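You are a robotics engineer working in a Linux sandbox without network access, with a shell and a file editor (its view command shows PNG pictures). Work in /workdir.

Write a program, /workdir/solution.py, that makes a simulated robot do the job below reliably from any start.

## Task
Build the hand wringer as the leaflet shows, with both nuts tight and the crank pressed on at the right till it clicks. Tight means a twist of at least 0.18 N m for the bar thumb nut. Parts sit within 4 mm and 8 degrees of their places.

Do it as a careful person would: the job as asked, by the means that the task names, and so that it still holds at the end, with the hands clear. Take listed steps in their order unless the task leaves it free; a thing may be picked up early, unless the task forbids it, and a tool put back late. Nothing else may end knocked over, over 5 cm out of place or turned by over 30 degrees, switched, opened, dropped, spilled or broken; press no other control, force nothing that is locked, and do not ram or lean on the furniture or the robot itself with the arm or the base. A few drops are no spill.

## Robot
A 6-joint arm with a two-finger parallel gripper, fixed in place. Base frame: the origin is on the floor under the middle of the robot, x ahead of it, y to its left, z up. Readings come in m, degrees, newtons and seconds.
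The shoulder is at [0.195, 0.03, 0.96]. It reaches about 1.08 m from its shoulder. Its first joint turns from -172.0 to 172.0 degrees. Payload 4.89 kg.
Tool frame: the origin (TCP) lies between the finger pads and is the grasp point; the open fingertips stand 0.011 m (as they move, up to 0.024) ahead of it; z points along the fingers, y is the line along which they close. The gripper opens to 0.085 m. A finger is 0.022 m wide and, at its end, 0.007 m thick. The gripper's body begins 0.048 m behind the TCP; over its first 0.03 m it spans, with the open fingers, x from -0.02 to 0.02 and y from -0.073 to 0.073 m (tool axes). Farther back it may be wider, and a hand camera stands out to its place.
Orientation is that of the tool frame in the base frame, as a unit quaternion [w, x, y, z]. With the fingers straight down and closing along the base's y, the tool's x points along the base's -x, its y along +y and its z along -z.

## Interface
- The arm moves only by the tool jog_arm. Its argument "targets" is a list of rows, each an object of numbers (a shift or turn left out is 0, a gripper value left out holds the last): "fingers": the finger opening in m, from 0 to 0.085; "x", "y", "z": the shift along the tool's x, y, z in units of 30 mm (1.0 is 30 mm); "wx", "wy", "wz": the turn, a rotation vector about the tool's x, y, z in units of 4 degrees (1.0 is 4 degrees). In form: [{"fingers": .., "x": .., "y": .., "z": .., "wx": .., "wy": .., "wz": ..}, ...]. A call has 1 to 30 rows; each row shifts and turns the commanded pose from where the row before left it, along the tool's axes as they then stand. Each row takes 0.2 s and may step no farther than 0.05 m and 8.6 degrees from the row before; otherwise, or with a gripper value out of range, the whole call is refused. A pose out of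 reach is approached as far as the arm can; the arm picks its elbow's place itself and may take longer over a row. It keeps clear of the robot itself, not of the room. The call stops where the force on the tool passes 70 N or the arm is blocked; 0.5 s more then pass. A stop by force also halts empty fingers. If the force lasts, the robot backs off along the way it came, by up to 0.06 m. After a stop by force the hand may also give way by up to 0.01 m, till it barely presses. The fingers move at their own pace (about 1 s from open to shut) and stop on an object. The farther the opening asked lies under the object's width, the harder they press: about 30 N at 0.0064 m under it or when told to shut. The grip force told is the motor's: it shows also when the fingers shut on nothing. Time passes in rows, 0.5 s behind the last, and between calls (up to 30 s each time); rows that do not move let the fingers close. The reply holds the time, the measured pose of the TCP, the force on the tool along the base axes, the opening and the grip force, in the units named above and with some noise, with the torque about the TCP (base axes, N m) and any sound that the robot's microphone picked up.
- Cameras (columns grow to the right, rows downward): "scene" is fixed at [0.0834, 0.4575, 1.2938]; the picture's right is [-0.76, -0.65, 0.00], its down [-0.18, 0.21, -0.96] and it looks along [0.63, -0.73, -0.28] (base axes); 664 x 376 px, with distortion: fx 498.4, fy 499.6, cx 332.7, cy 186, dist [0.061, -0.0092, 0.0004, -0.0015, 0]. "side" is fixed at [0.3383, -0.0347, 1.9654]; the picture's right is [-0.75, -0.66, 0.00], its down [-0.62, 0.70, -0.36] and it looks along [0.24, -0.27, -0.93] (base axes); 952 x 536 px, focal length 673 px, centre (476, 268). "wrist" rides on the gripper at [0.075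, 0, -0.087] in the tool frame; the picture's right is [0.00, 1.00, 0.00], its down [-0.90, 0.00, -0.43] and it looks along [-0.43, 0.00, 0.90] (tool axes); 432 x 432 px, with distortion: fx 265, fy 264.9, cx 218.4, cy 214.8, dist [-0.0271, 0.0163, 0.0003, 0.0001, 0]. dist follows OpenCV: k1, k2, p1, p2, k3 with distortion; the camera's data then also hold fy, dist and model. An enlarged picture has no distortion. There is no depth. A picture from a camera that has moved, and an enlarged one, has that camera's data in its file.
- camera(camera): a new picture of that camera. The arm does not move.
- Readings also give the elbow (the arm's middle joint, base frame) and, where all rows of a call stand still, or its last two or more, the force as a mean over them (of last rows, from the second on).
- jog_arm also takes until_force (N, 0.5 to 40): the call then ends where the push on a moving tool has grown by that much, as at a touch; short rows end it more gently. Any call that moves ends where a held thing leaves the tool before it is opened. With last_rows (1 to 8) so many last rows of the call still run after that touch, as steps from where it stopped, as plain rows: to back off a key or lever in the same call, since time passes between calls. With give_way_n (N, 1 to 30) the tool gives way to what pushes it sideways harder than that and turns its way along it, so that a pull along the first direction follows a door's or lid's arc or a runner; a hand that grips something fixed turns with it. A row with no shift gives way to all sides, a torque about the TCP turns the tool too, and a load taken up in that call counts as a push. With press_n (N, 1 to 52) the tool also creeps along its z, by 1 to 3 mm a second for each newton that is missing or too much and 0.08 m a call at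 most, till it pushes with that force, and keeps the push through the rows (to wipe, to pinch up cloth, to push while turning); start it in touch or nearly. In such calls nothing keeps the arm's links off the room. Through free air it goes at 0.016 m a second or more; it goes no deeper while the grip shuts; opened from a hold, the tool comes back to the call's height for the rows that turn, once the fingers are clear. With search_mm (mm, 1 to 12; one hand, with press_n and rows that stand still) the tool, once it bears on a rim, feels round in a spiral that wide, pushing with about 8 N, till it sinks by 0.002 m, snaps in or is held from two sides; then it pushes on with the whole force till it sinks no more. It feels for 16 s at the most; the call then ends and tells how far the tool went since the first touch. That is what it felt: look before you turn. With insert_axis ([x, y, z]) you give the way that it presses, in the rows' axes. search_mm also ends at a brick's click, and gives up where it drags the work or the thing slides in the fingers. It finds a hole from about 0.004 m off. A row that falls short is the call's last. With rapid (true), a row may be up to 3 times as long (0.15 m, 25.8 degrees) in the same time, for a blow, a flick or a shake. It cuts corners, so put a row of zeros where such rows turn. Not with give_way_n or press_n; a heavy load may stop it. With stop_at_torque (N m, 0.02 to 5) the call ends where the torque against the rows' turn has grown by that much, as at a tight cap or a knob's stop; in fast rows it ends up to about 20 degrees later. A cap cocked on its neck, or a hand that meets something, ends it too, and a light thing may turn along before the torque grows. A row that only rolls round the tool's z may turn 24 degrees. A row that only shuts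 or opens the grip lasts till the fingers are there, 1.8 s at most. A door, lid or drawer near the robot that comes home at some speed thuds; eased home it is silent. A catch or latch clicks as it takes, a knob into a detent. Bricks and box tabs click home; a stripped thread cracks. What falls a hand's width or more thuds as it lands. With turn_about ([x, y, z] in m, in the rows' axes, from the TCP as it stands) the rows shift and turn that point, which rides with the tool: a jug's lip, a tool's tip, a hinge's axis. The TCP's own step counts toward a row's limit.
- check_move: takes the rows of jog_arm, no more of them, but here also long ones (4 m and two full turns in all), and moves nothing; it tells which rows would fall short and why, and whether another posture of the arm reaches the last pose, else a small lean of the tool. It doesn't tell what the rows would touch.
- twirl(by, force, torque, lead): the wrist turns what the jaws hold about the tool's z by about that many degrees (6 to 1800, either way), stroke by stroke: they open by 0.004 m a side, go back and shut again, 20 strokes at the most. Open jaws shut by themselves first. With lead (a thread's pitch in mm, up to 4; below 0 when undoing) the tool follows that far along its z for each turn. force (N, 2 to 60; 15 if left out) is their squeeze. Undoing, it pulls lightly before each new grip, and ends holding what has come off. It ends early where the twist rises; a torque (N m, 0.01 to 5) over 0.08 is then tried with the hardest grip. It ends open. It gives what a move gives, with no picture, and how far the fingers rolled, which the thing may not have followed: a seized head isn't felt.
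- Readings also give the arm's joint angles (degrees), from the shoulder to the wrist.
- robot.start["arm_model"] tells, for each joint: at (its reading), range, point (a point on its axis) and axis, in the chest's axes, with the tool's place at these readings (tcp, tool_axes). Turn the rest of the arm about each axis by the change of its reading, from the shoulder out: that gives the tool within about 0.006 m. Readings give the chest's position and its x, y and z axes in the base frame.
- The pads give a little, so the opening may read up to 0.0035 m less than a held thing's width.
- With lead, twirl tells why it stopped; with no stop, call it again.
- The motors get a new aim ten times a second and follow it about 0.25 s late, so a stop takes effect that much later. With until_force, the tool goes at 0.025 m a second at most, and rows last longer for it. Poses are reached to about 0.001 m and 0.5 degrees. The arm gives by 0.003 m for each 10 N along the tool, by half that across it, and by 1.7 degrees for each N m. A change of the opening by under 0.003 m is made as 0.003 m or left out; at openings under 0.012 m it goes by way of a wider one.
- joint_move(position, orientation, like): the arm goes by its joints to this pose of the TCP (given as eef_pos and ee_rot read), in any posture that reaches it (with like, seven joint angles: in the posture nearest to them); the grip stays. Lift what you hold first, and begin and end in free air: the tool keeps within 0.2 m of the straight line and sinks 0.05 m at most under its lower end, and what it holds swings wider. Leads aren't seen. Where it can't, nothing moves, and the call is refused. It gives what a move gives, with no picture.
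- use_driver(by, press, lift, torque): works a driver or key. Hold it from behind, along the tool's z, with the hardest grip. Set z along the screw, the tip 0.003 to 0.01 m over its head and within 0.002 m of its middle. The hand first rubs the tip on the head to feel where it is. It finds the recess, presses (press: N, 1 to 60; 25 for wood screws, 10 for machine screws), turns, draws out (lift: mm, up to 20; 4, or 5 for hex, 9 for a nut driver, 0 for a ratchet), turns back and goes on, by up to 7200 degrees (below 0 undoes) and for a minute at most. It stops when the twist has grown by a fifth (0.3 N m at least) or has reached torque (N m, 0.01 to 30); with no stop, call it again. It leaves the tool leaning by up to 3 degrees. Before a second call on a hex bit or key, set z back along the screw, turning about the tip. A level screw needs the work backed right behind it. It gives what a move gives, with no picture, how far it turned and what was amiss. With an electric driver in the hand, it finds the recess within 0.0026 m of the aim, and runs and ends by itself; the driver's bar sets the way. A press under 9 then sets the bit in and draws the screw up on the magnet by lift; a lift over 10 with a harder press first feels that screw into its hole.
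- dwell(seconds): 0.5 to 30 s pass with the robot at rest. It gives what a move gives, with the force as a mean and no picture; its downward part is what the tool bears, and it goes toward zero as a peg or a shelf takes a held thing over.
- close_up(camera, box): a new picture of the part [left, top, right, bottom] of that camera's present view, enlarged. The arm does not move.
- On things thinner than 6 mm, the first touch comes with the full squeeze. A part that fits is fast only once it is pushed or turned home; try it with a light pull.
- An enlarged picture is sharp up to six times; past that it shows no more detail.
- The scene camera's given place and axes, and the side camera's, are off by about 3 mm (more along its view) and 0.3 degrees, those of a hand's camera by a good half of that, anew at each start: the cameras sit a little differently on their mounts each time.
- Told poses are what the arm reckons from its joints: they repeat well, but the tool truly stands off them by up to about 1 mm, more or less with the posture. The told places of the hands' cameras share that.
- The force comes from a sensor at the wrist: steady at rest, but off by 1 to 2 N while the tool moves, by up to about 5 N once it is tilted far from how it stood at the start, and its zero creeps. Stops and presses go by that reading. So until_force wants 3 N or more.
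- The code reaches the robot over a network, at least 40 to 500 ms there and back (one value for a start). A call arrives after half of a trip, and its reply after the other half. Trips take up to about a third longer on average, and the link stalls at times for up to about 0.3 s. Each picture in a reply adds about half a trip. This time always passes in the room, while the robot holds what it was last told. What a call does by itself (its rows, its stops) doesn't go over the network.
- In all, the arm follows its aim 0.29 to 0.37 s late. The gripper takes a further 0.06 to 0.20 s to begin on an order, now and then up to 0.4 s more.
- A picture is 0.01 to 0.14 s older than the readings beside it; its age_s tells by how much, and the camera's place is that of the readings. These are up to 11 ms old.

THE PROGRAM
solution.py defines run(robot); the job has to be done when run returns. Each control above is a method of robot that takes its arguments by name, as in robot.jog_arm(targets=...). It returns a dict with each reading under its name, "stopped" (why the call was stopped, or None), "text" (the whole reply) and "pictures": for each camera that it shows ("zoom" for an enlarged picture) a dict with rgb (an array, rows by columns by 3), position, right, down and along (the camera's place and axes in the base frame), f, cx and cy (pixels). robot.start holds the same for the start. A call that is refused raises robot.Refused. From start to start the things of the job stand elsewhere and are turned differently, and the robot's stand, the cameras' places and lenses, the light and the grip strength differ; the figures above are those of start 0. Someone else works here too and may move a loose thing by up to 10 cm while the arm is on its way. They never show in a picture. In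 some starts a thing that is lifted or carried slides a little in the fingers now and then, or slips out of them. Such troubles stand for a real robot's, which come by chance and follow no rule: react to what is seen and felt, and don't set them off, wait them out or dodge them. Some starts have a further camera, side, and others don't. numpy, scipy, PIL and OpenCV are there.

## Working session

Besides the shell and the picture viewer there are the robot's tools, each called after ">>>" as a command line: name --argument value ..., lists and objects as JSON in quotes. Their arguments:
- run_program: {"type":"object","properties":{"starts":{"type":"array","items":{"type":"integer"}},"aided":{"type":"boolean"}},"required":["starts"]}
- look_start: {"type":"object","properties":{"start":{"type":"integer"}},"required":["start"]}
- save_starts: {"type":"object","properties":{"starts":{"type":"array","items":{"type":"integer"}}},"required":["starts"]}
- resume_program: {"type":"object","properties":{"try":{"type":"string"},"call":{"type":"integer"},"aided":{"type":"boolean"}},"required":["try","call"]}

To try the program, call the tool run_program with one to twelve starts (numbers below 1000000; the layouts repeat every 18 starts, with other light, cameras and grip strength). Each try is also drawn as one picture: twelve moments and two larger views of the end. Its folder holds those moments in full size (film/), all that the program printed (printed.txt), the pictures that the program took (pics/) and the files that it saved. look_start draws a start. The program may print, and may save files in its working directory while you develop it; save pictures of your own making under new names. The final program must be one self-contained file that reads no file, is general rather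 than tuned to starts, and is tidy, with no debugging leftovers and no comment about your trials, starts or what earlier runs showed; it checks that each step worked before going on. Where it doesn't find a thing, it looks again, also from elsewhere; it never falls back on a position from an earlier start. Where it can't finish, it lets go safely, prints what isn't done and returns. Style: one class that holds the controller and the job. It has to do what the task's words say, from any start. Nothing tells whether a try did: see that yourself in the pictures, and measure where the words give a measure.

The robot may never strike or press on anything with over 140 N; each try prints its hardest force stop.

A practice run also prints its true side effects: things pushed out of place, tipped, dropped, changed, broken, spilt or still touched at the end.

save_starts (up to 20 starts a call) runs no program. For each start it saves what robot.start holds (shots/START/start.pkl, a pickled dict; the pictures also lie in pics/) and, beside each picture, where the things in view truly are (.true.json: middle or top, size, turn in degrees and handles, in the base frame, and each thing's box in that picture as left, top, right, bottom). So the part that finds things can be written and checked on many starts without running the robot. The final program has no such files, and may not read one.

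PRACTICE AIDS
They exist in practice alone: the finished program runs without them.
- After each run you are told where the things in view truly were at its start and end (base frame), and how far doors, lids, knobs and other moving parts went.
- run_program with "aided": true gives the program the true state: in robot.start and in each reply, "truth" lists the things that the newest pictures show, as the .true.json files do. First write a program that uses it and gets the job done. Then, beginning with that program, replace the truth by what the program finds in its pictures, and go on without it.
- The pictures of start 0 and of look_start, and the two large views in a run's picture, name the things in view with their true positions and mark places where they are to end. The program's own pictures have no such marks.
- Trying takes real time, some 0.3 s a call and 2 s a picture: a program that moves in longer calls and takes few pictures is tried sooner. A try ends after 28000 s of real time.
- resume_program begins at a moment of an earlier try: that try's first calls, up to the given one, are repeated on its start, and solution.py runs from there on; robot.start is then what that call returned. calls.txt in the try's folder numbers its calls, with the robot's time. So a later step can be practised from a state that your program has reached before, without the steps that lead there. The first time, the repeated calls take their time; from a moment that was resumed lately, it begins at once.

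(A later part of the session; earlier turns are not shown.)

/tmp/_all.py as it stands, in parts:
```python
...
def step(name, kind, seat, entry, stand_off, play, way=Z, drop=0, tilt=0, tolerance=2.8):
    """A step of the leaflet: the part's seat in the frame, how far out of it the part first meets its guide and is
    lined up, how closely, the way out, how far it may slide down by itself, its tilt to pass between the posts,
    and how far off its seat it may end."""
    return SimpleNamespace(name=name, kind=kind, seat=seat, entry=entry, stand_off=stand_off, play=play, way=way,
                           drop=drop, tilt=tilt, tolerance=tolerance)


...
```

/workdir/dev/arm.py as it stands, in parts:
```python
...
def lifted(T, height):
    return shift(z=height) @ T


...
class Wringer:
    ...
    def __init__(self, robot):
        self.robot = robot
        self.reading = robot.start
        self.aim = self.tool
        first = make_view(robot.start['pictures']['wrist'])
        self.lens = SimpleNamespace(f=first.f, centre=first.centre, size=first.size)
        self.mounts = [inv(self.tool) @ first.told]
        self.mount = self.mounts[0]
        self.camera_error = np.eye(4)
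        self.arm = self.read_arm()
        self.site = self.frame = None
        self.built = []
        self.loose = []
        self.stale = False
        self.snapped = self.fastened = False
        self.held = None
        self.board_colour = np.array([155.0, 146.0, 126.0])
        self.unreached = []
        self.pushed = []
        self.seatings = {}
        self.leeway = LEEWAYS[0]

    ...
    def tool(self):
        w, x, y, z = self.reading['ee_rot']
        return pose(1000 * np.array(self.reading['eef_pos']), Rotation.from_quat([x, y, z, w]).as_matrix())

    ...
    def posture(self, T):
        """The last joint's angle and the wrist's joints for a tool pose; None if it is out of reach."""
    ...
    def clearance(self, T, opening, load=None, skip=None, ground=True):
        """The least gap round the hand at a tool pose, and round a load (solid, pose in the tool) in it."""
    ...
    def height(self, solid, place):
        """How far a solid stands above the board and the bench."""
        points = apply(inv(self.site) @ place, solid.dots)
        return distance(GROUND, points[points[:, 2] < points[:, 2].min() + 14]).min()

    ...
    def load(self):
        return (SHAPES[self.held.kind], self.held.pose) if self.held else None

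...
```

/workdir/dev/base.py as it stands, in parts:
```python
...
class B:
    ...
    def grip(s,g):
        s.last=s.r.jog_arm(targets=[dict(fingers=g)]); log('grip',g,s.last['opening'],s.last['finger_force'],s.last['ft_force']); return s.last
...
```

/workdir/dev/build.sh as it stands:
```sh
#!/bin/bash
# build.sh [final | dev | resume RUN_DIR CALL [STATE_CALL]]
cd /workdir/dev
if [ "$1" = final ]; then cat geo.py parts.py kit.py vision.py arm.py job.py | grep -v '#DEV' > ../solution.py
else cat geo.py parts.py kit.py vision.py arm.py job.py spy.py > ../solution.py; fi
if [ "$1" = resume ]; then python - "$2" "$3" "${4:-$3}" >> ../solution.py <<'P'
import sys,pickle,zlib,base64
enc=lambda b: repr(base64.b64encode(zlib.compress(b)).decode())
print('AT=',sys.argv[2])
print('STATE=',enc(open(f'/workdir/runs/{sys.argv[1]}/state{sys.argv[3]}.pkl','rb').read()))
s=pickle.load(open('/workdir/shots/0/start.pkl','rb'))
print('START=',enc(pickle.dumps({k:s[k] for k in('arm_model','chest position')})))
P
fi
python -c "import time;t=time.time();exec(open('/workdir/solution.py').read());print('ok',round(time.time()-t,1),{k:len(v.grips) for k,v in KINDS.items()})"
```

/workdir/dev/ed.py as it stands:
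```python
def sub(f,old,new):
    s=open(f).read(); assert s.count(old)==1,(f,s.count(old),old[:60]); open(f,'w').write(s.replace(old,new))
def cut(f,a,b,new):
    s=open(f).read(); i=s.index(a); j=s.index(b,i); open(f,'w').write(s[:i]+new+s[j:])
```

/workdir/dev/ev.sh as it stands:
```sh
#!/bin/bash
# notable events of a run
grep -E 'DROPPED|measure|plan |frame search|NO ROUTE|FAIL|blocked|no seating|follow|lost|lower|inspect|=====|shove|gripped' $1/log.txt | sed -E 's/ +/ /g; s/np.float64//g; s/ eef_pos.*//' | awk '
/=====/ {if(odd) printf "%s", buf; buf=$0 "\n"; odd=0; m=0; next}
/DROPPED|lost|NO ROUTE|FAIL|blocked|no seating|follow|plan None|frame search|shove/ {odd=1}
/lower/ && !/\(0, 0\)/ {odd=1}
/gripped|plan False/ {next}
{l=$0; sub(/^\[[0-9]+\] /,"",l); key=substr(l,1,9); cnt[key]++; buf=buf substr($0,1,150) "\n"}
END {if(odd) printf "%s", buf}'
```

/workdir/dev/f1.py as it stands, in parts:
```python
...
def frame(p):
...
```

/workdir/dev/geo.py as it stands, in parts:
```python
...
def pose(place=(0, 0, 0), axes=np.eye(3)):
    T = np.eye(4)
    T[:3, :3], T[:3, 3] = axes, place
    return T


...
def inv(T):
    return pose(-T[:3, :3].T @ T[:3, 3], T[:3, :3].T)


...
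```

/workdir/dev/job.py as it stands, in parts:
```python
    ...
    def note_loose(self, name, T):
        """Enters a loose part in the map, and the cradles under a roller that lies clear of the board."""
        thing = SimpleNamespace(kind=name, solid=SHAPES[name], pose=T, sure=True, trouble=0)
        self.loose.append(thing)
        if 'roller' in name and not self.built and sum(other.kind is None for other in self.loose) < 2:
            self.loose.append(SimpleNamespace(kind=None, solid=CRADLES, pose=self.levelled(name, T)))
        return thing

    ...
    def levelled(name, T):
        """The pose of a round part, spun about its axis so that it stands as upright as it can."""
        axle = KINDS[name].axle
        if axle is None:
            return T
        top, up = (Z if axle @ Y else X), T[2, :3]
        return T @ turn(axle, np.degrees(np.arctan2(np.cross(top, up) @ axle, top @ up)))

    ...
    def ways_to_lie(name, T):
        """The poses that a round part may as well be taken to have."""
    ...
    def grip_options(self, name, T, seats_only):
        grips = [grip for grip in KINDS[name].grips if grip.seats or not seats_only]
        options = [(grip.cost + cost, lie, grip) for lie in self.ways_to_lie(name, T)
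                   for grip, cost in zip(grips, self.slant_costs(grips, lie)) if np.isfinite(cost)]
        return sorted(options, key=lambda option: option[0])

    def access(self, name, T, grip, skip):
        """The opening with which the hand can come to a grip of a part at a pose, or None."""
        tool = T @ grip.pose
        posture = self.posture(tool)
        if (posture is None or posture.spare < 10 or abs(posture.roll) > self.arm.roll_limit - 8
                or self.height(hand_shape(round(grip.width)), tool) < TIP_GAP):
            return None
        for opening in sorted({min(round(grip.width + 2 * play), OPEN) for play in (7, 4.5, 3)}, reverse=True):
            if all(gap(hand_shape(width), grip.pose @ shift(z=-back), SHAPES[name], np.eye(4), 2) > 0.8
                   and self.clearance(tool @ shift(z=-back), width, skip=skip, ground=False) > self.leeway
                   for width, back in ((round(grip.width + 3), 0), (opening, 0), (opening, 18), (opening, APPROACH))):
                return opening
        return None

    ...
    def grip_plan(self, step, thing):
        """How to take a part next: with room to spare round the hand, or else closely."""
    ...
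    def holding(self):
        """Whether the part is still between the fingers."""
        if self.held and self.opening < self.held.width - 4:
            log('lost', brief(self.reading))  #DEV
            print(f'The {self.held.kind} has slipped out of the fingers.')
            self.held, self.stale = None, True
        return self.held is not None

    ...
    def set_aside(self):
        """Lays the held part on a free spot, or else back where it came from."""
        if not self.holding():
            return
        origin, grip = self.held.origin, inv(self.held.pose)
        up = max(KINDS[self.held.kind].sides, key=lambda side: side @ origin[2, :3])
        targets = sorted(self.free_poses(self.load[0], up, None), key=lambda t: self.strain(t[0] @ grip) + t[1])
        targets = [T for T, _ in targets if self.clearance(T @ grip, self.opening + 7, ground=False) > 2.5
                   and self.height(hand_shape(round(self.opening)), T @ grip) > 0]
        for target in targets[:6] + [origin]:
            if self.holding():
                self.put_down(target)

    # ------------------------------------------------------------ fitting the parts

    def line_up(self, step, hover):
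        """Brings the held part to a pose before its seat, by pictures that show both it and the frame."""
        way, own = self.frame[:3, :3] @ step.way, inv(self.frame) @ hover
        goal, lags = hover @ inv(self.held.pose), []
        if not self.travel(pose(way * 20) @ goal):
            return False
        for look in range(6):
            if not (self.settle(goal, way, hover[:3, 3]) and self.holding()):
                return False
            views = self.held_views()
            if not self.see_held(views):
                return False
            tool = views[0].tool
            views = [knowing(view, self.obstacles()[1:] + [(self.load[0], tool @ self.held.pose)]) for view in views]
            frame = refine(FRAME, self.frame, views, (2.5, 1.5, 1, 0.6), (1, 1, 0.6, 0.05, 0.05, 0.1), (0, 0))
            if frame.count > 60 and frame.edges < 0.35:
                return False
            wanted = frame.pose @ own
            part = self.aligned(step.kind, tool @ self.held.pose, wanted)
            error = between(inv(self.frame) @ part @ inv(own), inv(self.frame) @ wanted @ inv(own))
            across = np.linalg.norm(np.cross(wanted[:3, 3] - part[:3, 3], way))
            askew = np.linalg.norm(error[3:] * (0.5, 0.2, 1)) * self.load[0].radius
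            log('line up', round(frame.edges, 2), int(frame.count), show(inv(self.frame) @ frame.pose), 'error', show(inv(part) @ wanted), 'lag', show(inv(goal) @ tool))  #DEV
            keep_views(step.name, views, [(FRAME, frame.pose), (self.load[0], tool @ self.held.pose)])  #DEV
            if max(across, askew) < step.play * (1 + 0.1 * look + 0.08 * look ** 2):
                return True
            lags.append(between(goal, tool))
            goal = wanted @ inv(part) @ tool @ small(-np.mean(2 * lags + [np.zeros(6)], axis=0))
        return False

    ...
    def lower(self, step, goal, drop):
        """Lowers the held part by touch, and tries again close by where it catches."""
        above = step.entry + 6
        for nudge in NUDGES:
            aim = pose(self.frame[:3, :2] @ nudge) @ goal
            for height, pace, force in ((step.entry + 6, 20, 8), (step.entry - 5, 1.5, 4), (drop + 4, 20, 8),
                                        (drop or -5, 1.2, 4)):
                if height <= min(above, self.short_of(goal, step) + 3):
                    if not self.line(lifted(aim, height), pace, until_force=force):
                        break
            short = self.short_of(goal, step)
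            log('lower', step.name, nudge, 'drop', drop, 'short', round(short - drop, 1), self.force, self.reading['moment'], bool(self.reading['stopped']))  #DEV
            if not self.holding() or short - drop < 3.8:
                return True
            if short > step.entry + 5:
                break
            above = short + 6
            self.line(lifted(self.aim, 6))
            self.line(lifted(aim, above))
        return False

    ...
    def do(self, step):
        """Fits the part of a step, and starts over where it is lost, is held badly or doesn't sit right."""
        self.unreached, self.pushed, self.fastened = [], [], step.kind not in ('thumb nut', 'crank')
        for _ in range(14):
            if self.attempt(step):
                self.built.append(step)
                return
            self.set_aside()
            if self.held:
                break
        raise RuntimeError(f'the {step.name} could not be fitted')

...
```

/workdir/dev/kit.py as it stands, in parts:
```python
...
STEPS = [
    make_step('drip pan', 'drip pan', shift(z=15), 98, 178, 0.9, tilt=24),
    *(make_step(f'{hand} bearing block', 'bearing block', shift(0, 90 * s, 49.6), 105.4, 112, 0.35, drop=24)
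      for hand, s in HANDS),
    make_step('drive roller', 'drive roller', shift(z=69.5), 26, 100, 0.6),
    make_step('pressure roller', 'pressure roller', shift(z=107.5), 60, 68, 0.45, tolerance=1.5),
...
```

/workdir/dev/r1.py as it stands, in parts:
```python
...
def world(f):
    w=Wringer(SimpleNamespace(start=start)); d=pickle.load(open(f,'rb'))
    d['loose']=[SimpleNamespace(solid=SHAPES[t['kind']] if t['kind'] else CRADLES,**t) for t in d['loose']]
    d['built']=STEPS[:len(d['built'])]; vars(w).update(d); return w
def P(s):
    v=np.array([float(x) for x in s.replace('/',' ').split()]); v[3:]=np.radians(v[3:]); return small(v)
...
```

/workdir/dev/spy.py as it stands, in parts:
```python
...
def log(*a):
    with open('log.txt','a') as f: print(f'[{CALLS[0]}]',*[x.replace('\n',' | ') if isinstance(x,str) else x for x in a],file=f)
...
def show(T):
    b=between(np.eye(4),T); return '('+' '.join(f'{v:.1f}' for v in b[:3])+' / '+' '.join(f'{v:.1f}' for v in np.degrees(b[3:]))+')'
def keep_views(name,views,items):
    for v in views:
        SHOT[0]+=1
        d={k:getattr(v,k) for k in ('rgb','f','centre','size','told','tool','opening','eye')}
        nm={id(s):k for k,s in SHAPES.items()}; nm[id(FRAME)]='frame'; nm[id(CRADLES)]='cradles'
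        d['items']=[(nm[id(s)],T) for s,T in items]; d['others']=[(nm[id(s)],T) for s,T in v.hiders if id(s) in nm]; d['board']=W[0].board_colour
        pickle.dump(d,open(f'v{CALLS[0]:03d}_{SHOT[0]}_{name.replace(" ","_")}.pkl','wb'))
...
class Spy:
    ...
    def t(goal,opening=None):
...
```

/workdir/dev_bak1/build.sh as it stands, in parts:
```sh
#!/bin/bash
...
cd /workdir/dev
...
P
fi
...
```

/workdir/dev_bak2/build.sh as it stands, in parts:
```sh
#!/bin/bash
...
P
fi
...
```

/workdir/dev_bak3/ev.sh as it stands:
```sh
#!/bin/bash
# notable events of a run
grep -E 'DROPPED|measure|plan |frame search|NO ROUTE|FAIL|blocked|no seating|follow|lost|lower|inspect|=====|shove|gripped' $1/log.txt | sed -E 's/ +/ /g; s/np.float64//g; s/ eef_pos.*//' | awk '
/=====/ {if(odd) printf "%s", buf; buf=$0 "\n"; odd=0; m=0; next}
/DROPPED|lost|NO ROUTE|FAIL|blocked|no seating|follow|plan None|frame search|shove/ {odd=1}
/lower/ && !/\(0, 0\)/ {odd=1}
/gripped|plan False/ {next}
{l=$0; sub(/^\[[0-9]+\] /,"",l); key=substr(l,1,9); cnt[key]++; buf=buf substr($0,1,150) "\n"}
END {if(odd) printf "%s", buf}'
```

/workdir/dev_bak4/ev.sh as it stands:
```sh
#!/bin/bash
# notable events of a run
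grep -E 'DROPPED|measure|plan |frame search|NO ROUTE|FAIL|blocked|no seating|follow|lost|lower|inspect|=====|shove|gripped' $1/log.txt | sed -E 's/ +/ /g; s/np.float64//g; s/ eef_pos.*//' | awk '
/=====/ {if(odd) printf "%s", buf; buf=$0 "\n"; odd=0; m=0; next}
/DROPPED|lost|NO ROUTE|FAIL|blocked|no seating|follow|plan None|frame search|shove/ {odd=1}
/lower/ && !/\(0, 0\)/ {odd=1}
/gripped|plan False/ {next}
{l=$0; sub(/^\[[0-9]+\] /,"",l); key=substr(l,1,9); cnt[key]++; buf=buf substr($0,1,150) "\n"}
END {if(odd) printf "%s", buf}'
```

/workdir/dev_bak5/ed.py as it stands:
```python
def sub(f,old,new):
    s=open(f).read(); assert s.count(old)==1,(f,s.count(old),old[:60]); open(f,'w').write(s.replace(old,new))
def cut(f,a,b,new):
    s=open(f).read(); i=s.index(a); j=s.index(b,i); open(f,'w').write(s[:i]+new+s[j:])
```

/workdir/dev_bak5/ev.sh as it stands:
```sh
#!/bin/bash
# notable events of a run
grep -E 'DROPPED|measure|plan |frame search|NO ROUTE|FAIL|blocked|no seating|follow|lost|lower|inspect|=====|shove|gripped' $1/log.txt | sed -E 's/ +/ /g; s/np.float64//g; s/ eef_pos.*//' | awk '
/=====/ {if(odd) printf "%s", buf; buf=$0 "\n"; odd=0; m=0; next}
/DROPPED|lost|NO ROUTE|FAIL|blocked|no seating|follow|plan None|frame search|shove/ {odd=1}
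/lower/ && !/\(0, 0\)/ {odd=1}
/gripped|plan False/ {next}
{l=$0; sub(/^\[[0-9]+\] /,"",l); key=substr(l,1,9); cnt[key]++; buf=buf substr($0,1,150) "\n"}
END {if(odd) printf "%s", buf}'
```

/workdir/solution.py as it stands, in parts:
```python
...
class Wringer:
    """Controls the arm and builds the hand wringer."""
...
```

```bash
cd /workdir; rm -rf dev_bak5; mkdir dev_bak5; cp dev/*.py dev/*.sh dev_bak5/; for s in 110 122 112; do echo "## $s"; dev/ev.sh runs/030_start$s | cut -c1-120; done
```

```text
## 110
[14] ===== drip pan 21.6
[32] measure drip pan 3 0.81 0.73 (-191.9 -57.4 -0.8 / 0.1 0.1 -3.5) -1.1
[55] lower drip pan (0, 0) drop 0 short 5.7 [ 0.4 -0.4 -1.4] [-0.03, 0.06, 0.01] True
[59] lower drip pan (0, 0.7) drop 0 short 1.5 [-0.3 0.1 -1.3] [-0.08, -0.01, 0.01] True
[67] inspect drip pan 3 0.67 827 (-0.8 -0.5 0.3 / -0.2 0.3 0.4) 1.4
[238] ===== right pressure block 410.1
[244] measure pressure block 3 0.66 0.93 (-107.2 72.0 0.3 / -0.2 -0.1 154.5) 0.3
[260] lower right pressure block (0, 0) drop 0 short 6.5 [ 0.3 -0.1 1.1] [0.01, -0.01, 0.03] True
[264] lower right pressure block (0, 0.7) drop 0 short 6.7 [-0.2 0.3 1. ] [0.01, -0.01, 0.01] True
[268] lower right pressure block (0, -0.7) drop 0 short 6.5 [-0.2 -0.3 1.2] [0.02, -0.07, 0.02] True
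[272] lower right pressure block (0.9, 0) drop 0 short 6.5 [-0.1 -0.1 1.1] [0.05, 0.0, 0.01] True
[276] lower right pressure block (-0.9, 0) drop 0 short 6.5 [-0.1 -0.2 1.2] [0.05, 0.01, 0.03] True
[280] lower right pressure block (0, 1.5) drop 0 short 6.6 [ 0.2 -0.2 0.5] [0.04, 0.0, 0.04] True
[284] lower right pressure block (0, -1.5) drop 0 short 6.6 [-0.4 -0.3 0.9] [0.02, -0.02, 0.02] True
[287] lower right pressure block (1, 1) drop 0 short 6.5 [-0.2 0.5 0.7] [0.02, 0.0, 0.03] True
[290] lower right pressure block (-1, -1) drop 0 short 6.5 [0.4 0.1 1. ] [0.01, 0.05, 0.04] True
[294] lower right pressure block (1, -1) drop 0 short 6.4 [-0.1 0.5 0.5] [0.0, 0.0, 0.03] True
[298] lower right pressure block (-1, 1) drop 0 short 6.3 [0.1 0. 0.8] [0.08, 0.0, 0.04] True
[314] lower right pressure block (0, 0) drop 0 short 6.8 [-0.5 0.3 0.8] [-0.01, -0.06, 0.02] True
[318] lower right pressure block (0, 0.7) drop 0 short 6.7 [0.2 0.1 0.9] [0.0, 0.0, 0.03] True
[322] lower right pressure block (0, -0.7) drop 0 short 6.9 [-0.2 0.5 1.3] [-0.01, -0.03, 0.03] True
[325] lower right pressure block (0.9, 0) drop 0 short 7.0 [0. 0.7 0.3] [0.04, -0.01, 0.01] True
[329] lower right pressure block (-0.9, 0) drop 0 short 6.8 [0.2 1.3 1.2] [0.02, -0.01, 0.0] True
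[332] lower right pressure block (0, 1.5) drop 0 short 6.9 [0.1 0.4 0.4] [-0.01, -0.05, 0.03] True
[335] lower right pressure block (0, -1.5) drop 0 short 6.8 [-0.1 0.3 0.9] [0.01, 0.01, 0.03] True
[339] lower right pressure block (1, 1) drop 0 short 7.0 [-0.4 0.6 0.8] [0.0, -0.07, 0.03] True
[342] lower right pressure block (-1, -1) drop 0 short 6.9 [-0.5 0.7 0.5] [-0.01, -0.06, 0.04] True
[345] lower right pressure block (1, -1) drop 0 short 6.7 [-1.5 2.4 0.5] [0.19, -0.07, 0.02] True
[348] lower right pressure block (-1, 1) drop 0 short 6.8 [0. 0.9 0.9] [0.01, -0.02, 0.03] True
[364] follow frame [0.87, 0.82] (-0.0 0.4 -0.2 / -0.0 -0.0 -0.0)
[370] measure pressure block 3 0.57 0.88 (-140.7 -140.4 0.7 / -0.2 -0.2 120.2) 0.4
[388] lower right pressure block (0, 0) drop 0 short 6.6 [ 0.2 -0.2 1.3] [0.02, 0.05, 0.05] True
[392] lower right pressure block (0, 0.7) drop 0 short 6.6 [ 0.6 -0.4 1. ] [0.02, 0.07, 0.02] True
[395] lower right pressure block (0, -0.7) drop 0 short 6.5 [-0.3 -0.2 1. ] [0.01, -0.03, 0.01] True
[398] lower right pressure block (0.9, 0) drop 0 short 6.5 [-0.2 -0.2 0.5] [0.01, -0.01, 0.04] True
[402] lower right pressure block (-0.9, 0) drop 0 short 6.3 [0.1 0.4 1.2] [-0.03, 0.03, 0.02] True
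[405] lower right pressure block (0, 1.5) drop 0 short 6.5 [ 1.8 -3.1 0.6] [-0.06, -0.05, 0.03] True
[408] lower right pressure block (0, -1.5) drop 0 short 6.3 [3.6 0.7 1.1] [0.02, -0.05, 0.01] True
[412] lower right pressure block (1, 1) drop 0 short 6.6 [ 0.4 -0.5 0.8] [0.0, -0.02, 0.04] True
[415] lower right pressure block (-1, -1) drop 0 short 6.4 [ 0.1 -0.3 1.2] [0.02, -0.04, 0.04] True
[419] lower right pressure block (1, -1) drop 0 short 6.5 [-0.3 0. 0.7] [0.01, 0.01, 0.03] True
[422] lower right pressure block (-1, 1) drop 0 short 6.3 [0.4 0. 0.8] [-0.09, -0.02, 0.05] True
[438] lower right pressure block (0, 0) drop 0 short 7.2 [0.2 0.1 1.5] [0.02, 0.05, 0.03] True
[441] lower right pressure block (0, 0.7) drop 0 short 6.9 [ 0.4 -0.2 1.2] [0.0, 0.04, 0.05] True
[445] lower right pressure block (0, -0.7) drop 0 short 7.2 [0.3 0.1 1.3] [0.01, 0.04, 0.04] True
[448] lower right pressure block (0.9, 0) drop 0 short 7.2 [0.4 0.4 1.2] [-0.01, 0.06, 0.03] True
[451] lower right pressure block (-0.9, 0) drop 0 short 7.0 [ 0.3 -0.3 1.1] [0.04, 0.05, 0.03] True
[454] lower right pressure block (0, 1.5) drop 0 short 7.1 [-0.1 -0.5 1. ] [0.02, 0.02, 0.03] True
[457] lower right pressure block (0, -1.5) drop 0 short 7.1 [ 0.3 -0.4 0.9] [0.09, 0.07, 0.02] True
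[461] lower right pressure block (1, 1) drop 0 short 7.2 [0.6 0. 1.1] [0.03, 0.05, 0.02] True
[464] lower right pressure block (-1, -1) drop 0 short 7.0 [ 0. -0.3 1.3] [-0.02, -0.01, 0.03] True
[468] lower right pressure block (1, -1) drop 0 short 0.5 [0. 0.7 0.7] [-0.01, -0.01, 0.06] True
[476] inspect right pressure block 3 0.84 465 (0.3 -0.6 0.2 / 0.1 -0.3 0.0) 0.6
## 122
[14] ===== drip pan 20.3
[32] measure drip pan 3 0.72 0.72 (-154.4 -0.6 -1.8 / -1.1 0.3 -176.9) -2.5
[58] lower drip pan (0, 0) drop 0 short 6.7 [-0.8 0.6 0.1] [0.03, -0.02, 0.01] True
[62] lower drip pan (0, 0.7) drop 0 short 2.1 [ 0.2 0.4 -1.3] [-0.11, 0.03, 0.01] True
[70] inspect drip pan 3 0.6 754 (-0.6 -0.5 -0.4 / -0.1 0.3 0.0) 0.8
[428] ===== crank 1056.4
[434] measure crank 3 0.79 0.9 (-149.2 -190.0 0.0 / -89.6 -11.9 11.7) -0.0
[443] no seating
[443] no seating
[456] follow frame [0.83, 0.78] (0.2 0.2 -0.0 / -0.0 -0.0 -0.0)
[462] measure crank 3 0.79 0.88 (-125.2 -226.4 0.1 / -86.1 30.8 -31.3) 0.1
[471] no seating
[471] no seating
[484] follow frame [0.83, 0.81] (0.0 0.1 -0.1 / -0.0 -0.0 0.0)
[490] measure crank 3 0.78 0.89 (-126.4 -227.1 0.1 / -86.2 30.5 -30.9) -0.0
[500] !! jog_arm
[500] no seating after line-up False
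[500] lost
[518] measure crank 3 0.79 0.88 (-101.5 -197.1 0.2 / -87.1 26.9 -27.4) 0.1
[518] plan True 1201.3
[538] measure crank 3 0.8 0.85 (-161.6 -249.5 0.1 / -64.2 -77.3 77.0) -0.0
[547] no seating
[547] no seating
[560] follow frame [0.83, 0.8] (0.1 -0.1 -0.0 / 0.0 -0.0 -0.0)
[566] measure crank 3 0.78 0.88 (-124.5 -226.5 0.2 / -86.2 30.6 -31.1) 0.1
[576] !! jog_arm
[576] no seating after line-up False
[576] lost
[594] measure crank 3 0.81 0.87 (-8.7 -197.5 12.8 / 8.2 84.9 -10.9) 0.6
[594] plan True 1336.1
[614] measure crank 3 0.8 0.88 (-139.8 -222.8 0.2 / -90.0 0.6 -1.1) 0.1
[622] !! jog_arm
[622] lost
[640] measure crank 3 0.79 0.89 (-140.1 -214.8 0.3 / -90.1 -0.2 -0.2) 0.2
[656] no seating after line-up None
[656] no seating
[669] follow frame [0.84, 0.81] (0.0 -0.2 -0.0 / -0.0 -0.0 -0.0)
[675] measure crank 3 0.79 0.89 (-126.5 -228.1 0.3 / -86.2 30.7 -31.2) 0.1
[684] no seating
[684] no seating
[697] follow frame [0.83, 0.79] (-0.2 0.0 -0.0 / -0.0 -0.0 0.0)
[703] measure crank 3 0.78 0.89 (-125.9 -226.8 0.1 / -86.2 30.3 -30.8) -0.1
[712] no seating
[712] no seating
[725] follow frame [0.83, 0.81] (0.1 0.0 -0.1 / -0.0 -0.0 0.0)
[731] measure crank 3 0.79 0.89 (-126.4 -227.0 0.3 / -86.2 30.4 -30.9) -0.0
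[762] inspect crank 3 0.83 459 (-0.3 -0.6 -0.2 / -0.1 -0.1 0.1) 0.7
## 112
[66] ===== left bearing block 110.1
[72] measure bearing block 3 0.87 0.94 (-166.2 81.1 0.0 / -0.2 0.0 127.7) -0.0
[80] !! jog_arm
[80] lost
[98] measure bearing block 3 0.87 0.94 (-165.9 81.8 0.2 / -0.2 -0.0 127.8) 0.1
[107] measure bearing block 3 0.88 0.95 (-100.2 160.0 0.4 / -0.2 -0.1 96.0) 0.4
[117] !! jog_arm
[117] no seating after line-up False
[117] lost
[135] measure bearing block 3 0.87 0.95 (-183.5 15.9 0.2 / -0.1 0.0 109.4) 0.2
[153] lower left bearing block (0, 0) drop 0 short 0.6 [0.2 1. 3.4] [-0.12, 0.34, -0.09] True
[161] inspect left bearing block 3 0.93 486 (-0.1 -0.2 0.5 / 0.0 -0.3 -0.1) 0.6
```

```bash
cd /workdir; for f in runs/015_*/log.txt runs/023_*/log.txt runs/029_*/log.txt runs/030_*/log.txt; do echo -n "$(basename $(dirname $f)): "; grep -h "inspect pressure roller" $f | sed -E 's/.*\(/(/' | tr '\n' ' '; echo -n " L$(grep -c 'lower left pressure' $f) R$(grep -c 'lower right pressure' $f) "; awk '/===== pressure roller/{a=1} /===== left pressure/{a=0} a&&/line up/{l=$0} END{sub(/.*line up [0-9.]+ [0-9]+/,"",l); sub(/lag.*/,"",l); printf "%s", l}' $f; echo; done | cut -c1-200; awk '/===== crank/{a=1} a' runs/030_start122/log.txt | grep -E "held|last look|no seating" | cut -c1-170 | head -40; cat dev/r1.py
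```

```text
015_start36: (-0.2 0.2 -0.0 / -0.1 -0.1 0.2) 0.5  L1 R1  (-0.2 0.4 0.2 / 0.0 -0.0 -0.0) error (-0.3 -0.1 -0.4 / -0.1 -0.0 -0.3) 
015_start37: (-0.4 -0.1 -0.1 / -0.1 0.1 0.0) 0.5  L1 R1  (0.2 0.4 0.5 / 0.0 -0.0 0.0) error (0.2 -0.0 0.3 / -0.3 -0.0 -0.1) 
015_start38: (-0.4 -1.1 -0.2 / -0.0 -0.0 0.0) 1.1  L1 R1  (0.0 0.1 0.2 / 0.0 -0.0 -0.0) error (-0.0 0.1 -0.5 / -0.1 0.0 -0.1) 
015_start40: (-0.3 -0.6 0.3 / -0.3 -0.0 -0.2) 1.0  L1 R1  (0.1 0.8 0.3 / 0.0 -0.0 0.0) error (0.1 0.4 -0.5 / 0.3 -0.0 -0.1) 
015_start48: (-0.6 0.9 -0.2 / 0.0 0.0 0.1) 0.9  L1 R1  (0.3 -0.2 0.1 / 0.0 -0.0 0.0) error (-0.1 0.0 -0.5 / -0.1 0.0 0.0) 
015_start50: (-0.7 -0.9 -0.2 / -0.1 0.1 0.0) 0.9  L1 R1  (0.4 0.7 0.4 / 0.0 -0.0 0.0) error (-0.1 -0.6 -0.2 / 0.0 0.0 -0.1) 
023_start51: (-0.6 0.1 0.0 / 0.0 -0.0 0.0) 0.7  L1 R1  (-0.0 0.2 0.3 / 0.0 -0.0 -0.0) error (0.1 0.1 1.5 / -0.5 -0.0 -0.1) 
023_start52: (-0.9 0.3 -0.5 / -0.0 0.0 -0.0) 1.1  L5 R1  (0.3 0.0 0.1 / 0.0 -0.0 -0.0) error (-0.1 -0.2 0.3 / -0.1 -0.0 0.0) 
023_start53: (-0.7 0.2 -0.6 / 0.0 0.1 0.0) 0.9  L1 R1  (0.2 -0.1 0.2 / 0.0 -0.0 -0.0) error (-0.3 -0.4 -0.3 / 0.0 -0.0 0.0) 
023_start57: (-0.5 0.5 -0.5 / 0.0 0.0 -0.1) 0.9  L1 R1  (0.0 0.2 0.3 / 0.0 -0.0 0.0) error (0.2 -0.2 -0.3 / 0.0 -0.0 0.1) 
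023_start58: (-0.4 -1.0 -0.0 / -0.2 0.0 -0.1) 1.1  L1 R4  (0.2 -0.4 0.5 / 0.0 -0.0 -0.0) error (-0.3 -0.1 -0.2 / -0.3 -0.0 -0.0) 
023_start65:  L0 R0 
029_start54: (-0.6 -0.0 0.1 / -0.0 -0.0 0.0) 0.6  L1 R1  (0.4 0.0 0.1 / 0.0 -0.0 0.0) error (0.2 -0.2 -0.2 / -0.2 -0.0 -0.0) 
029_start55: (-0.7 -0.3 -0.0 / -0.0 0.0 0.0) 0.8  L1 R1  (0.0 0.3 0.1 / 0.0 -0.0 0.0) error (-0.1 -0.0 -0.1 / 0.2 0.0 -0.0) 
029_start59: (-0.4 -0.9 -0.5 / -0.0 0.0 -0.2) 0.9  L1 R7  (-0.1 0.0 0.1 / 0.0 -0.0 -0.0) error (0.2 0.4 -0.2 / -0.1 0.0 0.3) 
029_start60: (-0.2 0.2 -0.2 / 0.1 0.0 -0.2) 0.7  L1 R1  (0.1 0.3 0.2 / -0.0 -0.0 0.0) error (0.3 0.5 0.3 / 0.2 -0.0 0.2) 
029_start61: (-0.5 -0.9 0.0 / 0.0 0.1 -0.1) 0.9  L1 R4  (0.3 0.5 0.3 / 0.0 -0.0 0.0) error (-0.1 -0.6 -0.4 / 0.1 -0.0 0.0) 
029_start65: (-0.5 0.2 -0.0 / -0.0 -0.0 -0.1) 0.7  L1 R1  (0.2 0.5 0.2 / 0.0 -0.0 -0.0) error (0.3 -0.0 0.3 / -0.4 -0.0 0.0) 
030_start110: (-0.3 -0.8 -0.5 / 0.0 -0.0 -0.1) 0.9  L1 R43  (0.1 0.2 0.2 / 0.0 -0.0 0.0) error (-0.4 0.3 -0.6 / -0.1 -0.0 0.1) 
030_start112: (-0.4 -0.5 -0.2 / -0.2 0.0 0.0) 0.7  L1 R1  (0.0 -0.0 0.2 / 0.0 -0.0 -0.0) error (0.4 0.1 -0.7 / -0.1 -0.0 -0.1) 
030_start116: (-0.4 -0.5 -0.3 / 0.1 0.0 -0.2) 0.9  L1 R1  (0.0 0.1 0.3 / -0.0 -0.0 0.0) error (-0.2 0.4 -1.0 / -0.1 0.0 0.2) 
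030_start117: (-0.6 0.1 -0.1 / 0.1 0.1 -0.0) 0.7  L1 R1  (0.1 0.3 0.3 / 0.0 -0.1 0.0) error (-0.2 -0.2 -0.2 / 0.2 0.0 0.2) 
030_start118: (-0.4 0.1 -0.2 / -0.1 -0.0 0.0) 0.6  L1 R1  (-0.0 -0.1 0.2 / 0.0 -0.0 0.0) error (-0.2 0.0 0.5 / -0.4 -0.0 -0.0) 
030_start120: (-0.6 -0.5 -0.3 / -0.1 -0.0 -0.1) 0.8  L1 R1  (0.3 -0.0 0.0 / 0.0 -0.0 -0.0) error (-0.1 0.2 0.2 / 0.0 -0.0 0.2) 
030_start121: (-0.4 0.1 -0.4 / -0.0 0.0 0.2) 0.9  L1 R1  (0.1 0.6 0.2 / 0.0 -0.0 -0.0) error (0.2 -0.0 -0.5 / 0.1 -0.0 -0.2) 
030_start122: (-0.3 0.5 -0.2 / 0.1 -0.0 -0.1) 0.6  L1 R1  (0.2 0.2 0.3 / -0.0 -0.0 0.0) error (-0.3 0.3 0.2 / 0.1 -0.0 0.2) 
[437] last look 0.85 172 (0.1 0.1 -0.5 / -0.2 -0.1 -0.3) grip (0.0 -28.4 3.3 / -83.7 -83.7 -58.6) 38
[443] held [0.82, 0.82, 0.85, 0.66, 0.84] 113 (0.3 0.4 -1.6 / -0.4 0.3 -0.1) 23.9
[443] no seating
[443] no seating
[465] last look 0.84 170 (0.2 0.0 -0.4 / -0.3 0.3 -0.1) grip (0.0 -28.4 3.3 / -83.7 -83.7 -58.6) 38
[471] held [0.91, 0.91, 0.91, 0.91, 0.71] 113 (0.3 0.5 -0.3 / -0.4 0.1 0.0) 23.9
[471] no seating
[471] no seating
[493] last look 0.86 172 (0.2 -0.1 -0.4 / -0.5 0.3 -0.1) grip (0.0 -28.4 3.3 / -83.7 -83.7 -58.6) 38
[499] held [0.93, 0.93, 0.94, 0.93, 0.72] 110 (0.3 -1.0 -0.6 / -0.2 1.0 0.1) 23.9
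[500] !! jog_arm eef_pos: [0.4216, -0.5022, 0.9686] | ft_force: [-1.9, -0.3, 0.6] | moment: [0.01, -0.26, -0.08] | opening: 0.0 | finger_force: 23.1 | stopped in row 6: t
[500] no seating after line-up False
[500] lost eef_pos: [0.4216, -0.5022, 0.9686] | ft_force: [-1.9, -0.3, 0.6] | moment: [0.01, -0.26, -0.08] | opening: 0.0 | finger_force: 23.1 | stopped in row 6: the hel
[521] last look 0.89 204 (0.1 0.2 -0.4 / 0.5 0.7 0.1) grip (0.0 -50.2 -48.0 / -90.0 -0.0 -0.0) 32
[527] held [0.84, 0.85, 0.54, 0.85, 0.51] 170 (0.2 0.1 0.3 / 0.5 1.2 0.5) 17.6
[541] last look 0.87 172 (-0.1 0.2 0.3 / -0.6 -0.2 0.0) grip (0.0 -28.4 3.3 / -83.7 -83.7 -58.6) 38
[547] held [0.92, 0.93, 0.92, 0.94, 0.93] 113 (0.3 0.9 -0.8 / -1.0 1.3 0.0) 23.9
[547] no seating
[547] no seating
[569] last look 0.85 172 (0.5 0.2 -0.2 / -0.3 0.3 0.0) grip (0.0 -28.4 3.3 / -83.7 -83.7 -58.6) 38
[575] held [0.93, 0.92, 0.92, 0.91, 0.76] 113 (0.3 0.1 -0.3 / -0.3 1.2 0.2) 23.9
[576] !! jog_arm eef_pos: [0.468, -0.4813, 0.979] | ft_force: [-5.1, -1.1, 2.0] | moment: [-0.15, -0.4, -0.57] | opening: 0.0 | finger_force: 21.3 | stopped in row 11: th
[576] no seating after line-up False
[576] lost eef_pos: [0.468, -0.4813, 0.979] | ft_force: [-5.1, -1.1, 2.0] | moment: [-0.15, -0.4, -0.57] | opening: 0.0 | finger_force: 21.3 | stopped in row 11: the held
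[597] last look 0.9 222 (0.5 -1.2 0.3 / -0.0 -0.6 -0.3) grip (-18.5 -46.1 -48.0 / 41.8 100.8 100.8) 32
[603] held [0.88, 0.88, 0.87, 0.87, 0.87] 189 (1.5 -1.7 0.2 / -0.1 -2.1 -1.1) 17.6
[617] last look 0.82 172 (-0.3 0.0 -0.4 / -0.2 0.0 -0.1) grip (0.0 -28.4 3.3 / -83.7 -83.7 -58.6) 38
[622] !! jog_arm eef_pos: [0.3587, -0.5182, 0.9595] | ft_force: [1.1, 0.6, 0.0] | moment: [-0.1, 0.14, -0.07] | opening: 0.0 | finger_force: 16.1 | stopped in row 1: the 
[622] lost eef_pos: [0.3587, -0.5182, 0.9595] | ft_force: [1.1, 0.6, 0.0] | moment: [-0.1, 0.14, -0.07] | opening: 0.0 | finger_force: 16.1 | stopped in row 1: the held t
[643] last look 0.86 172 (-0.1 0.1 -0.4 / -0.2 0.0 -0.1) grip (0.0 -28.4 3.3 / -83.7 -83.7 -58.6) 38
[649] held [0.81, 0.81, 0.82, 0.82, 0.69] 113 (0.3 0.5 -1.2 / -0.4 0.3 0.1) 23.9
[652] held [0.83] 113 (0.0 -0.5 1.0 / -0.5 -0.6 -0.2) 23.9
[654] held [0.83] 111 (0.1 -0.2 0.3 / 0.1 -0.1 -0.1) 23.9
[656] held [0.81] 113 (0.0 -0.1 0.3 / 0.4 -0.0 -0.1) 23.9
[656] no seating after line-up None
[656] no seating
[678] last look 0.85 172 (0.2 -0.1 -0.3 / -0.4 0.3 -0.1) grip (0.0 -28.4 3.3 / -83.7 -83.7 -58.6) 38
[684] held [0.91, 0.91, 0.92, 0.91, 0.76] 113 (0.3 0.3 -0.8 / -0.5 -0.2 -0.1) 23.9
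[684] no seating
[684] no seating
from data import *
globals().update(boot('geo','parts','kit','vision','arm','job','spy'))
start=pickle.load(open('../shots/0/start.pkl','rb'))
def world(f):
    w=Wringer(SimpleNamespace(start=start)); d=pickle.load(open(f,'rb'))
    d['loose']=[SimpleNamespace(solid=SHAPES[t['kind']] if t['kind'] else CRADLES,**t) for t in d['loose']]
    d['built']=STEPS[:len(d['built'])]; vars(w).update(d); return w
def P(s):
    v=np.array([float(x) for x in s.replace('/',' ').split()]); v[3:]=np.radians(v[3:]); return small(v)
if __name__=='__main__':
    w=world(sys.argv[1]); A,B=w.frame@P(sys.argv[2]),w.frame@P(sys.argv[3]); w.aim=A
    print(w.posture(A).roll,w.posture(B).roll,w.posture(A).spare,w.posture(B).spare)
    tr=w.trace
    def trace(c):
        p=tr(c)
        cl=[(round(float(w.clearance(T,85)),1),show(inv(w.frame)@T)) for a,b in zip([A]+p,p) for T in blend(a,b,14,4.1)] if p else None
        print(len(c),[round((inv(w.frame)@T)[2,3]) for T in c],min(cl) if cl else None); return p
    w.trace=trace; print(w.route(B,85) is not None)
```

```bash
cd /workdir/dev; export OMP_NUM_THREADS=1; ls ../runs/030_start122/state* ../runs/030_start110/state* | tr '\n' ' '; grep "=====" ../runs/030_start110/log.txt | tr '\n' ' '; cat > k1.py <<'E'
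from r1 import *
w=world('../runs/030_start122/state428.pkl'); st=STEPS[-1]
w.loose=[t for t in w.loose if t.kind is None]
g=P('0.0 -28.4 3.3 / -83.7 -83.7 -58.6')
for d in ['0 0 0 / 0 0 0','0.3 0.4 -1.6 / -0.4 0.3 -0.1','0.3 0.5 -0.3 / -0.4 0.1 0.0','0.3 -1.0 -0.6 / -0.2 1.0 0.1','0 0 0 / 2 0 0','0 0 0 / -2 0 0']:
    held=inv(g)@P(d); tool=w.frame@st.seat@inv(held); way=w.frame[:3,:3]@st.way
    p=w.posture(tool)
    print(d,p and (round(p.roll),round(p.spare)),[round(float(w.clearance(pose(way*o)@tool,24)),1) for o in np.linspace(0,50,8)], show(inv(w.frame)@tool), tool[:3,2].round(2))
print(w.arm)
E
python k1.py
```

```text
../runs/030_start110/state131.pkl ../runs/030_start110/state14.pkl ../runs/030_start110/state169.pkl ../runs/030_start110/state204.pkl ../runs/030_start110/state238.pkl ../runs/030_start110/state476.pkl ../runs/030_start110/state517.pkl ../runs/030_start110/state560.pkl ../runs/030_start110/state601.pkl ../runs/030_start110/state67.pkl ../runs/030_start110/state99.pkl ../runs/030_start122/state114.pkl ../runs/030_start122/state14.pkl ../runs/030_start122/state162.pkl ../runs/030_start122/state200.pkl ../runs/030_start122/state235.pkl ../runs/030_start122/state267.pkl ../runs/030_start122/state299.pkl ../runs/030_start122/state334.pkl ../runs/030_start122/state385.pkl ../runs/030_start122/state428.pkl ../runs/030_start122/state70.pkl [14] ===== drip pan 21.6 [67] ===== left bearing block 113.3 [99] ===== right bearing block 168.9 [131] ===== drive roller 233.4 [169] ===== pressure roller 296.9 [204] ===== left pressure block 353.2 [238] ===== right pressure block 410.1 [476] ===== top bar 716.2 [517] ===== left thumb nut 776.8 [560] ===== right thumb nut 1021.9 [601] ===== crank 1253.9 0 0 0 / 0 0 0 (9, 46) [6.0, 7.1, 7.1, 7.1, 12.0, 15.0, 15.0, 15.0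] (0.0 -137.9 72.8 / -83.7 -83.7 -58.6) [ 0.    0.94 -0.34]
0.3 0.4 -1.6 / -0.4 0.3 -0.1 (8, 45) [5.7, 6.9, 6.9, 7.2, 12.8, 15.0, 15.0, -inf] (-0.3 -138.3 74.2 / -83.2 -83.7 -59.0) [ 0.    0.94 -0.33]
0.3 0.5 -0.3 / -0.4 0.1 0.0 (8, 45) [5.7, 6.9, 6.9, 7.1, 12.5, 15.0, 15.0, -inf] (-0.3 -138.4 72.9 / -83.4 -83.5 -58.9) [ 0.    0.94 -0.33]
0.3 -1.0 -0.6 / -0.2 1.0 0.1 (8, 48) [5.7, 6.9, 6.9, 6.9, 11.2, 15.0, 15.0, 15.0] (-0.4 -136.9 73.3 / -83.3 -84.2 -59.6) [ 0.01  0.94 -0.34]
0 0 0 / 2 0 0 (10, 50) [6.0, 7.2, 7.2, 7.2, 11.7, 15.0, 15.0, 15.0] (0.0 -137.8 73.8 / -85.1 -85.1 -57.4) [ 0.    0.93 -0.37]
0 0 0 / -2 0 0 (8, 42) [5.9, 7.1, 7.1, 7.1, 12.2, 15.0, 15.0, -inf] (-0.0 -138.0 71.8 / -82.3 -82.3 -59.8) [ 0.    0.95 -0.31]
namespace(base=array([ 6.000e+01, -1.000e-01,  9.599e+02]), upper=np.float64(424.9672079473039), fore=np.float64(391.94560828769687), offset=np.float64(134.03472), link=np.float64(100.03947000000002), hand=np.float64(242.10906), roll_limit=171.0)
```

```bash
cd /workdir/dev; export OMP_NUM_THREADS=1; cat > k2.py <<'E'
from r1 import *
import glob,re
out={}
runs=sorted(glob.glob('../runs/029_*')+glob.glob('../runs/030_*')+glob.glob('../runs/023_start5[1237]'))
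for run in runs[int(sys.argv[2])::2]:
    for f in sorted(glob.glob(run+'/state*.pkl'),key=lambda f:int(re.findall(r'state(\d+)',f)[0])):
        w=world(f); st=STEPS[len(w.built)]
        th=[t for t in w.loose if t.kind==st.kind]
        if not th:
            if st.kind!='drip pan': continue
            l=[l for l in open(run+'/log.txt') if 'measure drip pan' in l][0]
            th=[w.note_loose('drip pan',w.frame@P(re.findall(r'\((.*)\)',l)[0]))]
        t=th[0]; t.pose=w.levelled(t.kind,lifted(t.pose,-min(0,w.height(t.solid,t.pose))))
        p=w.grip_plan(st,t)
        d=None
        if p:
            d=show(p.grip.pose)+(' detour' if p.target is not None else '')
            if p.target is not None:
                t.pose=p.target; p=w.grip_plan(st,t); d+=show(p.grip.pose) if p else 'NONE'
            if p and p.target is None:
                s=w.seatings[id(p.grip)]; way=w.frame[:3,:3]@st.way
                d+=' spare %d c%.2f'%(min(w.posture(pose(way*o)@s.seat@p.grip.pose).spare for o in (0,st.stand_off+20)),p.grip.cost)
        out[run.split('/')[-1],st.name]=d
pickle.dump(out,open(f'k2_{sys.argv[1]}{sys.argv[2]}.pkl','wb'))
E
time (python k2.py old 0 & python k2.py old 1; wait)
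python - <<'E'
from ed import *
sub('job.py','''            posture = self.posture(tool)
            if posture is None or posture.spare < 5 * margin or abs(posture.roll) > self.arm.roll_limit - 4 * margin:
                continue
            cost = (abs(posture.roll) / 200) ** 2 + 0.15 * abs(lean)
            if best and cost >= best.cost:
                continue
''','''            postures = [self.posture(pose(way * out) @ tool) for out in (0, step.stand_off + 20)]
            if not all(postures):
                continue
            spare, roll = min(p.spare for p in postures), max(abs(p.roll) for p in postures)
            cost = (roll / 200) ** 2 + 0.02 * max(30 - spare, 0) + 0.15 * abs(lean)
            if spare < 5 * margin or roll > self.arm.roll_limit - 4 * margin or best and cost >= best.cost:
                continue
''')
sub('job.py','''        options = [(grip.cost + cost, lie, grip) for lie in self.ways_to_lie(name, T)
''','''        options = [(grip.cost + cost + 0.5 * self.misfits.count(id(grip)), lie, grip)
                   for lie in self.ways_to_lie(name, T)
''')
sub('job.py','''            if self.holding():
                self.set_aside()
                if not self.held:
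''','''            if self.holding():
                self.misfits.append(id(plan.grip))
                self.set_aside()
                if not self.held:
''')
sub('job.py','''        self.unreached, self.pushed, self.fastened = [], [], step.kind not in ('thumb nut', 'crank')
''','''        self.unreached, self.pushed, self.misfits = [], [], []
        self.fastened = step.kind not in ('thumb nut', 'crank')
''')
sub('job.py','for _ in range(14):','for _ in range(20):')
sub('arm.py','''        self.pushed = []
''','''        self.pushed = []
        self.misfits = []
''')
sub('job.py','''            keep_views(step.name, views,''','''            self.ideal, self.lined = wanted @ inv(part) @ tool, tool  #DEV
            keep_views(step.name, views,''')
sub('job.py','''self.force, self.reading['moment'], bool(self.reading['stopped']))  #DEV''','''self.force, 'vs ideal', (self.tool - self.ideal)[:2, 3].round(2), 'drift', (self.tool - self.lined)[:2, 3].round(2), show(inv(self.frame @ step.seat) @ self.tool @ self.held.pose) if self.held else 0)  #DEV''')
E
time (python k2.py new 0 & python k2.py new 1; wait)
python - <<'E'
import pickle
L=lambda n:{**pickle.load(open(f'k2_{n}0.pkl','rb')),**pickle.load(open(f'k2_{n}1.pkl','rb'))}
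a,b=L('old'),L('new'); print(len(a))
for k in a:
    if a[k]!=b[k] or a[k] is None: print(k,'\n   ',a[k],'\n   ',b[k])
E
```

```text
198
('023_start51', 'crank') 
    (15.0 -46.8 -48.0 / -84.9 -35.2 35.2) detour(0.0 -27.7 10.5 / -97.5 -97.5 -45.5) spare 5 c0.56 
    (15.0 -46.8 -48.0 / -84.9 -35.2 35.2) detour(0.0 -25.6 13.4 / -104.1 -104.1 -37.9) spare 32 c0.53
('023_start53', 'crank') 
    (15.0 -46.8 -48.0 / -84.9 -35.2 35.2) detour(0.0 -28.6 9.0 / -94.2 94.2 49.0) spare 13 c0.56 
    (15.0 -46.8 -48.0 / -84.9 -35.2 35.2) detour(0.0 -28.1 6.9 / -97.5 97.5 45.5) spare 27 c0.57
('029_start54', 'crank') 
    (14.3 -50.3 -48.0 / -84.9 -35.2 35.2) detour(0.0 -21.7 16.8 / -113.4 -113.4 -25.1) spare 8 c0.49 
    (14.3 -50.3 -48.0 / -84.9 -35.2 35.2) detour(0.0 -21.8 10.1 / -113.4 113.4 25.1) spare 10 c0.60
('029_start59', 'crank') 
    (15.0 -46.8 -48.0 / -84.9 -35.2 35.2) detour(0.0 -27.8 4.6 / -80.2 -80.2 -61.5) spare 8 c0.37 
    (15.0 -46.8 -48.0 / -84.9 -35.2 35.2) detour(0.0 -28.0 4.9 / -87.3 -87.3 -55.6) spare 29 c0.44
('029_start61', 'crank') 
    (15.0 -46.8 -48.0 / 41.8 -100.8 -100.8) detour(0.0 -27.8 10.0 / -90.7 90.7 52.4) spare 11 c0.49 
    (15.0 -46.8 -48.0 / 41.8 -100.8 -100.8) detour(0.0 -28.6 5.4 / -94.2 94.2 49.0) spare 24 c0.57
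('030_start110', 'crank') 
    (14.3 -50.3 -48.0 / -84.9 -35.2 35.2) detour(0.0 -27.8 4.6 / -80.2 -80.2 -61.5) spare 9 c0.37 
    (14.3 -50.3 -48.0 / -84.9 -35.2 35.2) detour(0.0 -28.0 4.9 / -87.3 -87.3 -55.6) spare 30 c0.44
('030_start116', 'crank') 
    (17.5 -46.1 -48.0 / -80.9 -46.7 46.7) detour(0.0 -27.7 10.5 / -97.5 97.5 45.5) spare 93 c0.56 
    (17.5 -46.1 -48.0 / -80.9 -46.7 46.7) detour(0.0 -26.7 12.0 / -100.8 100.8 41.8) spare 107 c0.55
('030_start118', 'crank') 
    (17.5 -46.1 -48.0 / -80.9 -46.7 46.7) detour(0.0 -24.4 14.6 / -107.3 -107.3 -33.8) spare 4 c0.51 
    (17.5 -46.1 -48.0 / -80.9 -46.7 46.7) detour(0.0 -23.1 15.8 / -110.4 110.4 29.6) spare 21 c0.50
('030_start121', 'crank') 
    (17.8 -49.6 -48.0 / 41.8 -100.8 -100.8) detour(0.0 -28.6 9.0 / -94.2 94.2 49.0) spare 12 c0.56 
    (17.8 -49.6 -48.0 / 41.8 -100.8 -100.8) detour(0.0 -28.1 6.9 / -97.5 97.5 45.5) spare 26 c0.57
('023_start57', 'crank') 
    (14.3 -50.3 -48.0 / 41.8 -100.8 -100.8) detour(0.0 -27.8 10.0 / -90.7 90.7 52.4) spare 10 c0.49 
    (14.3 -50.3 -48.0 / 41.8 -100.8 -100.8) detour(0.0 -27.7 10.5 / -97.5 97.5 45.5) spare 35 c0.56
('029_start55', 'crank') 
    (14.3 -50.3 -48.0 / 41.8 -100.8 -100.8) detour(0.0 -24.4 14.6 / -107.3 -107.3 -33.8) spare 11 c0.51 
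    (14.3 -50.3 -48.0 / 41.8 -100.8 -100.8) detour(0.0 -23.1 15.8 / -110.4 -110.4 -29.6) spare 26 c0.50
('029_start65', 'crank') 
    (14.3 -41.8 -48.0 / -84.9 -35.2 35.2) detour(0.0 -27.7 10.5 / -97.5 -97.5 -45.5) spare 6 c0.56 
    (14.3 -41.8 -48.0 / -84.9 -35.2 35.2) detour(0.0 -25.6 13.4 / -104.1 -104.1 -37.9) spare 32 c0.53
('030_start117', 'crank') 
    (17.5 -46.1 -48.0 / 52.4 -90.7 -90.7) detour(0.0 -27.7 10.5 / -97.5 97.5 45.5) spare 26 c0.56 
    (17.5 -46.1 -48.0 / 52.4 -90.7 -90.7) detour(0.0 -28.1 6.9 / -97.5 97.5 45.5) spare 27 c0.57
('030_start120', 'crank') 
    (17.5 -46.1 -48.0 / -80.9 -46.7 46.7) detour(0.0 -24.4 14.6 / -107.3 -107.3 -33.8) spare 5 c0.51 
    (17.5 -46.1 -48.0 / -80.9 -46.7 46.7) detour(0.0 -23.1 15.8 / -110.4 110.4 29.6) spare 21 c0.50
('030_start122', 'crank') 
    (0.0 -24.6 2.0 / -83.7 -83.7 -58.6) spare 8 c0.25 
    (0.0 -24.3 8.0 / -90.7 -90.7 -52.4) spare 30 c0.22
real	4m35.917s
user	8m32.184s
sys	0m0.759s

real	4m35.920s
user	8m35.823s
sys	0m0.849s
```

```bash
cd /workdir/dev; export OMP_NUM_THREADS=1; ./build.sh resume 030_start110 169; cat >> ../solution.py <<'E'
STEPS[4].tolerance=0.01
Wringer.follow_frame=lambda s:False
_p=print
print=lambda *a,**k: _p(*a,**k) if k else None
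E
```

```text
ok 1.5 {'pressure roller': 260, 'drive roller': 260, 'top bar': 756, 'drip pan': 616, 'crank': 5536, 'pressure block': 3772, 'bearing block': 3764, 'thumb nut': 3960}
```

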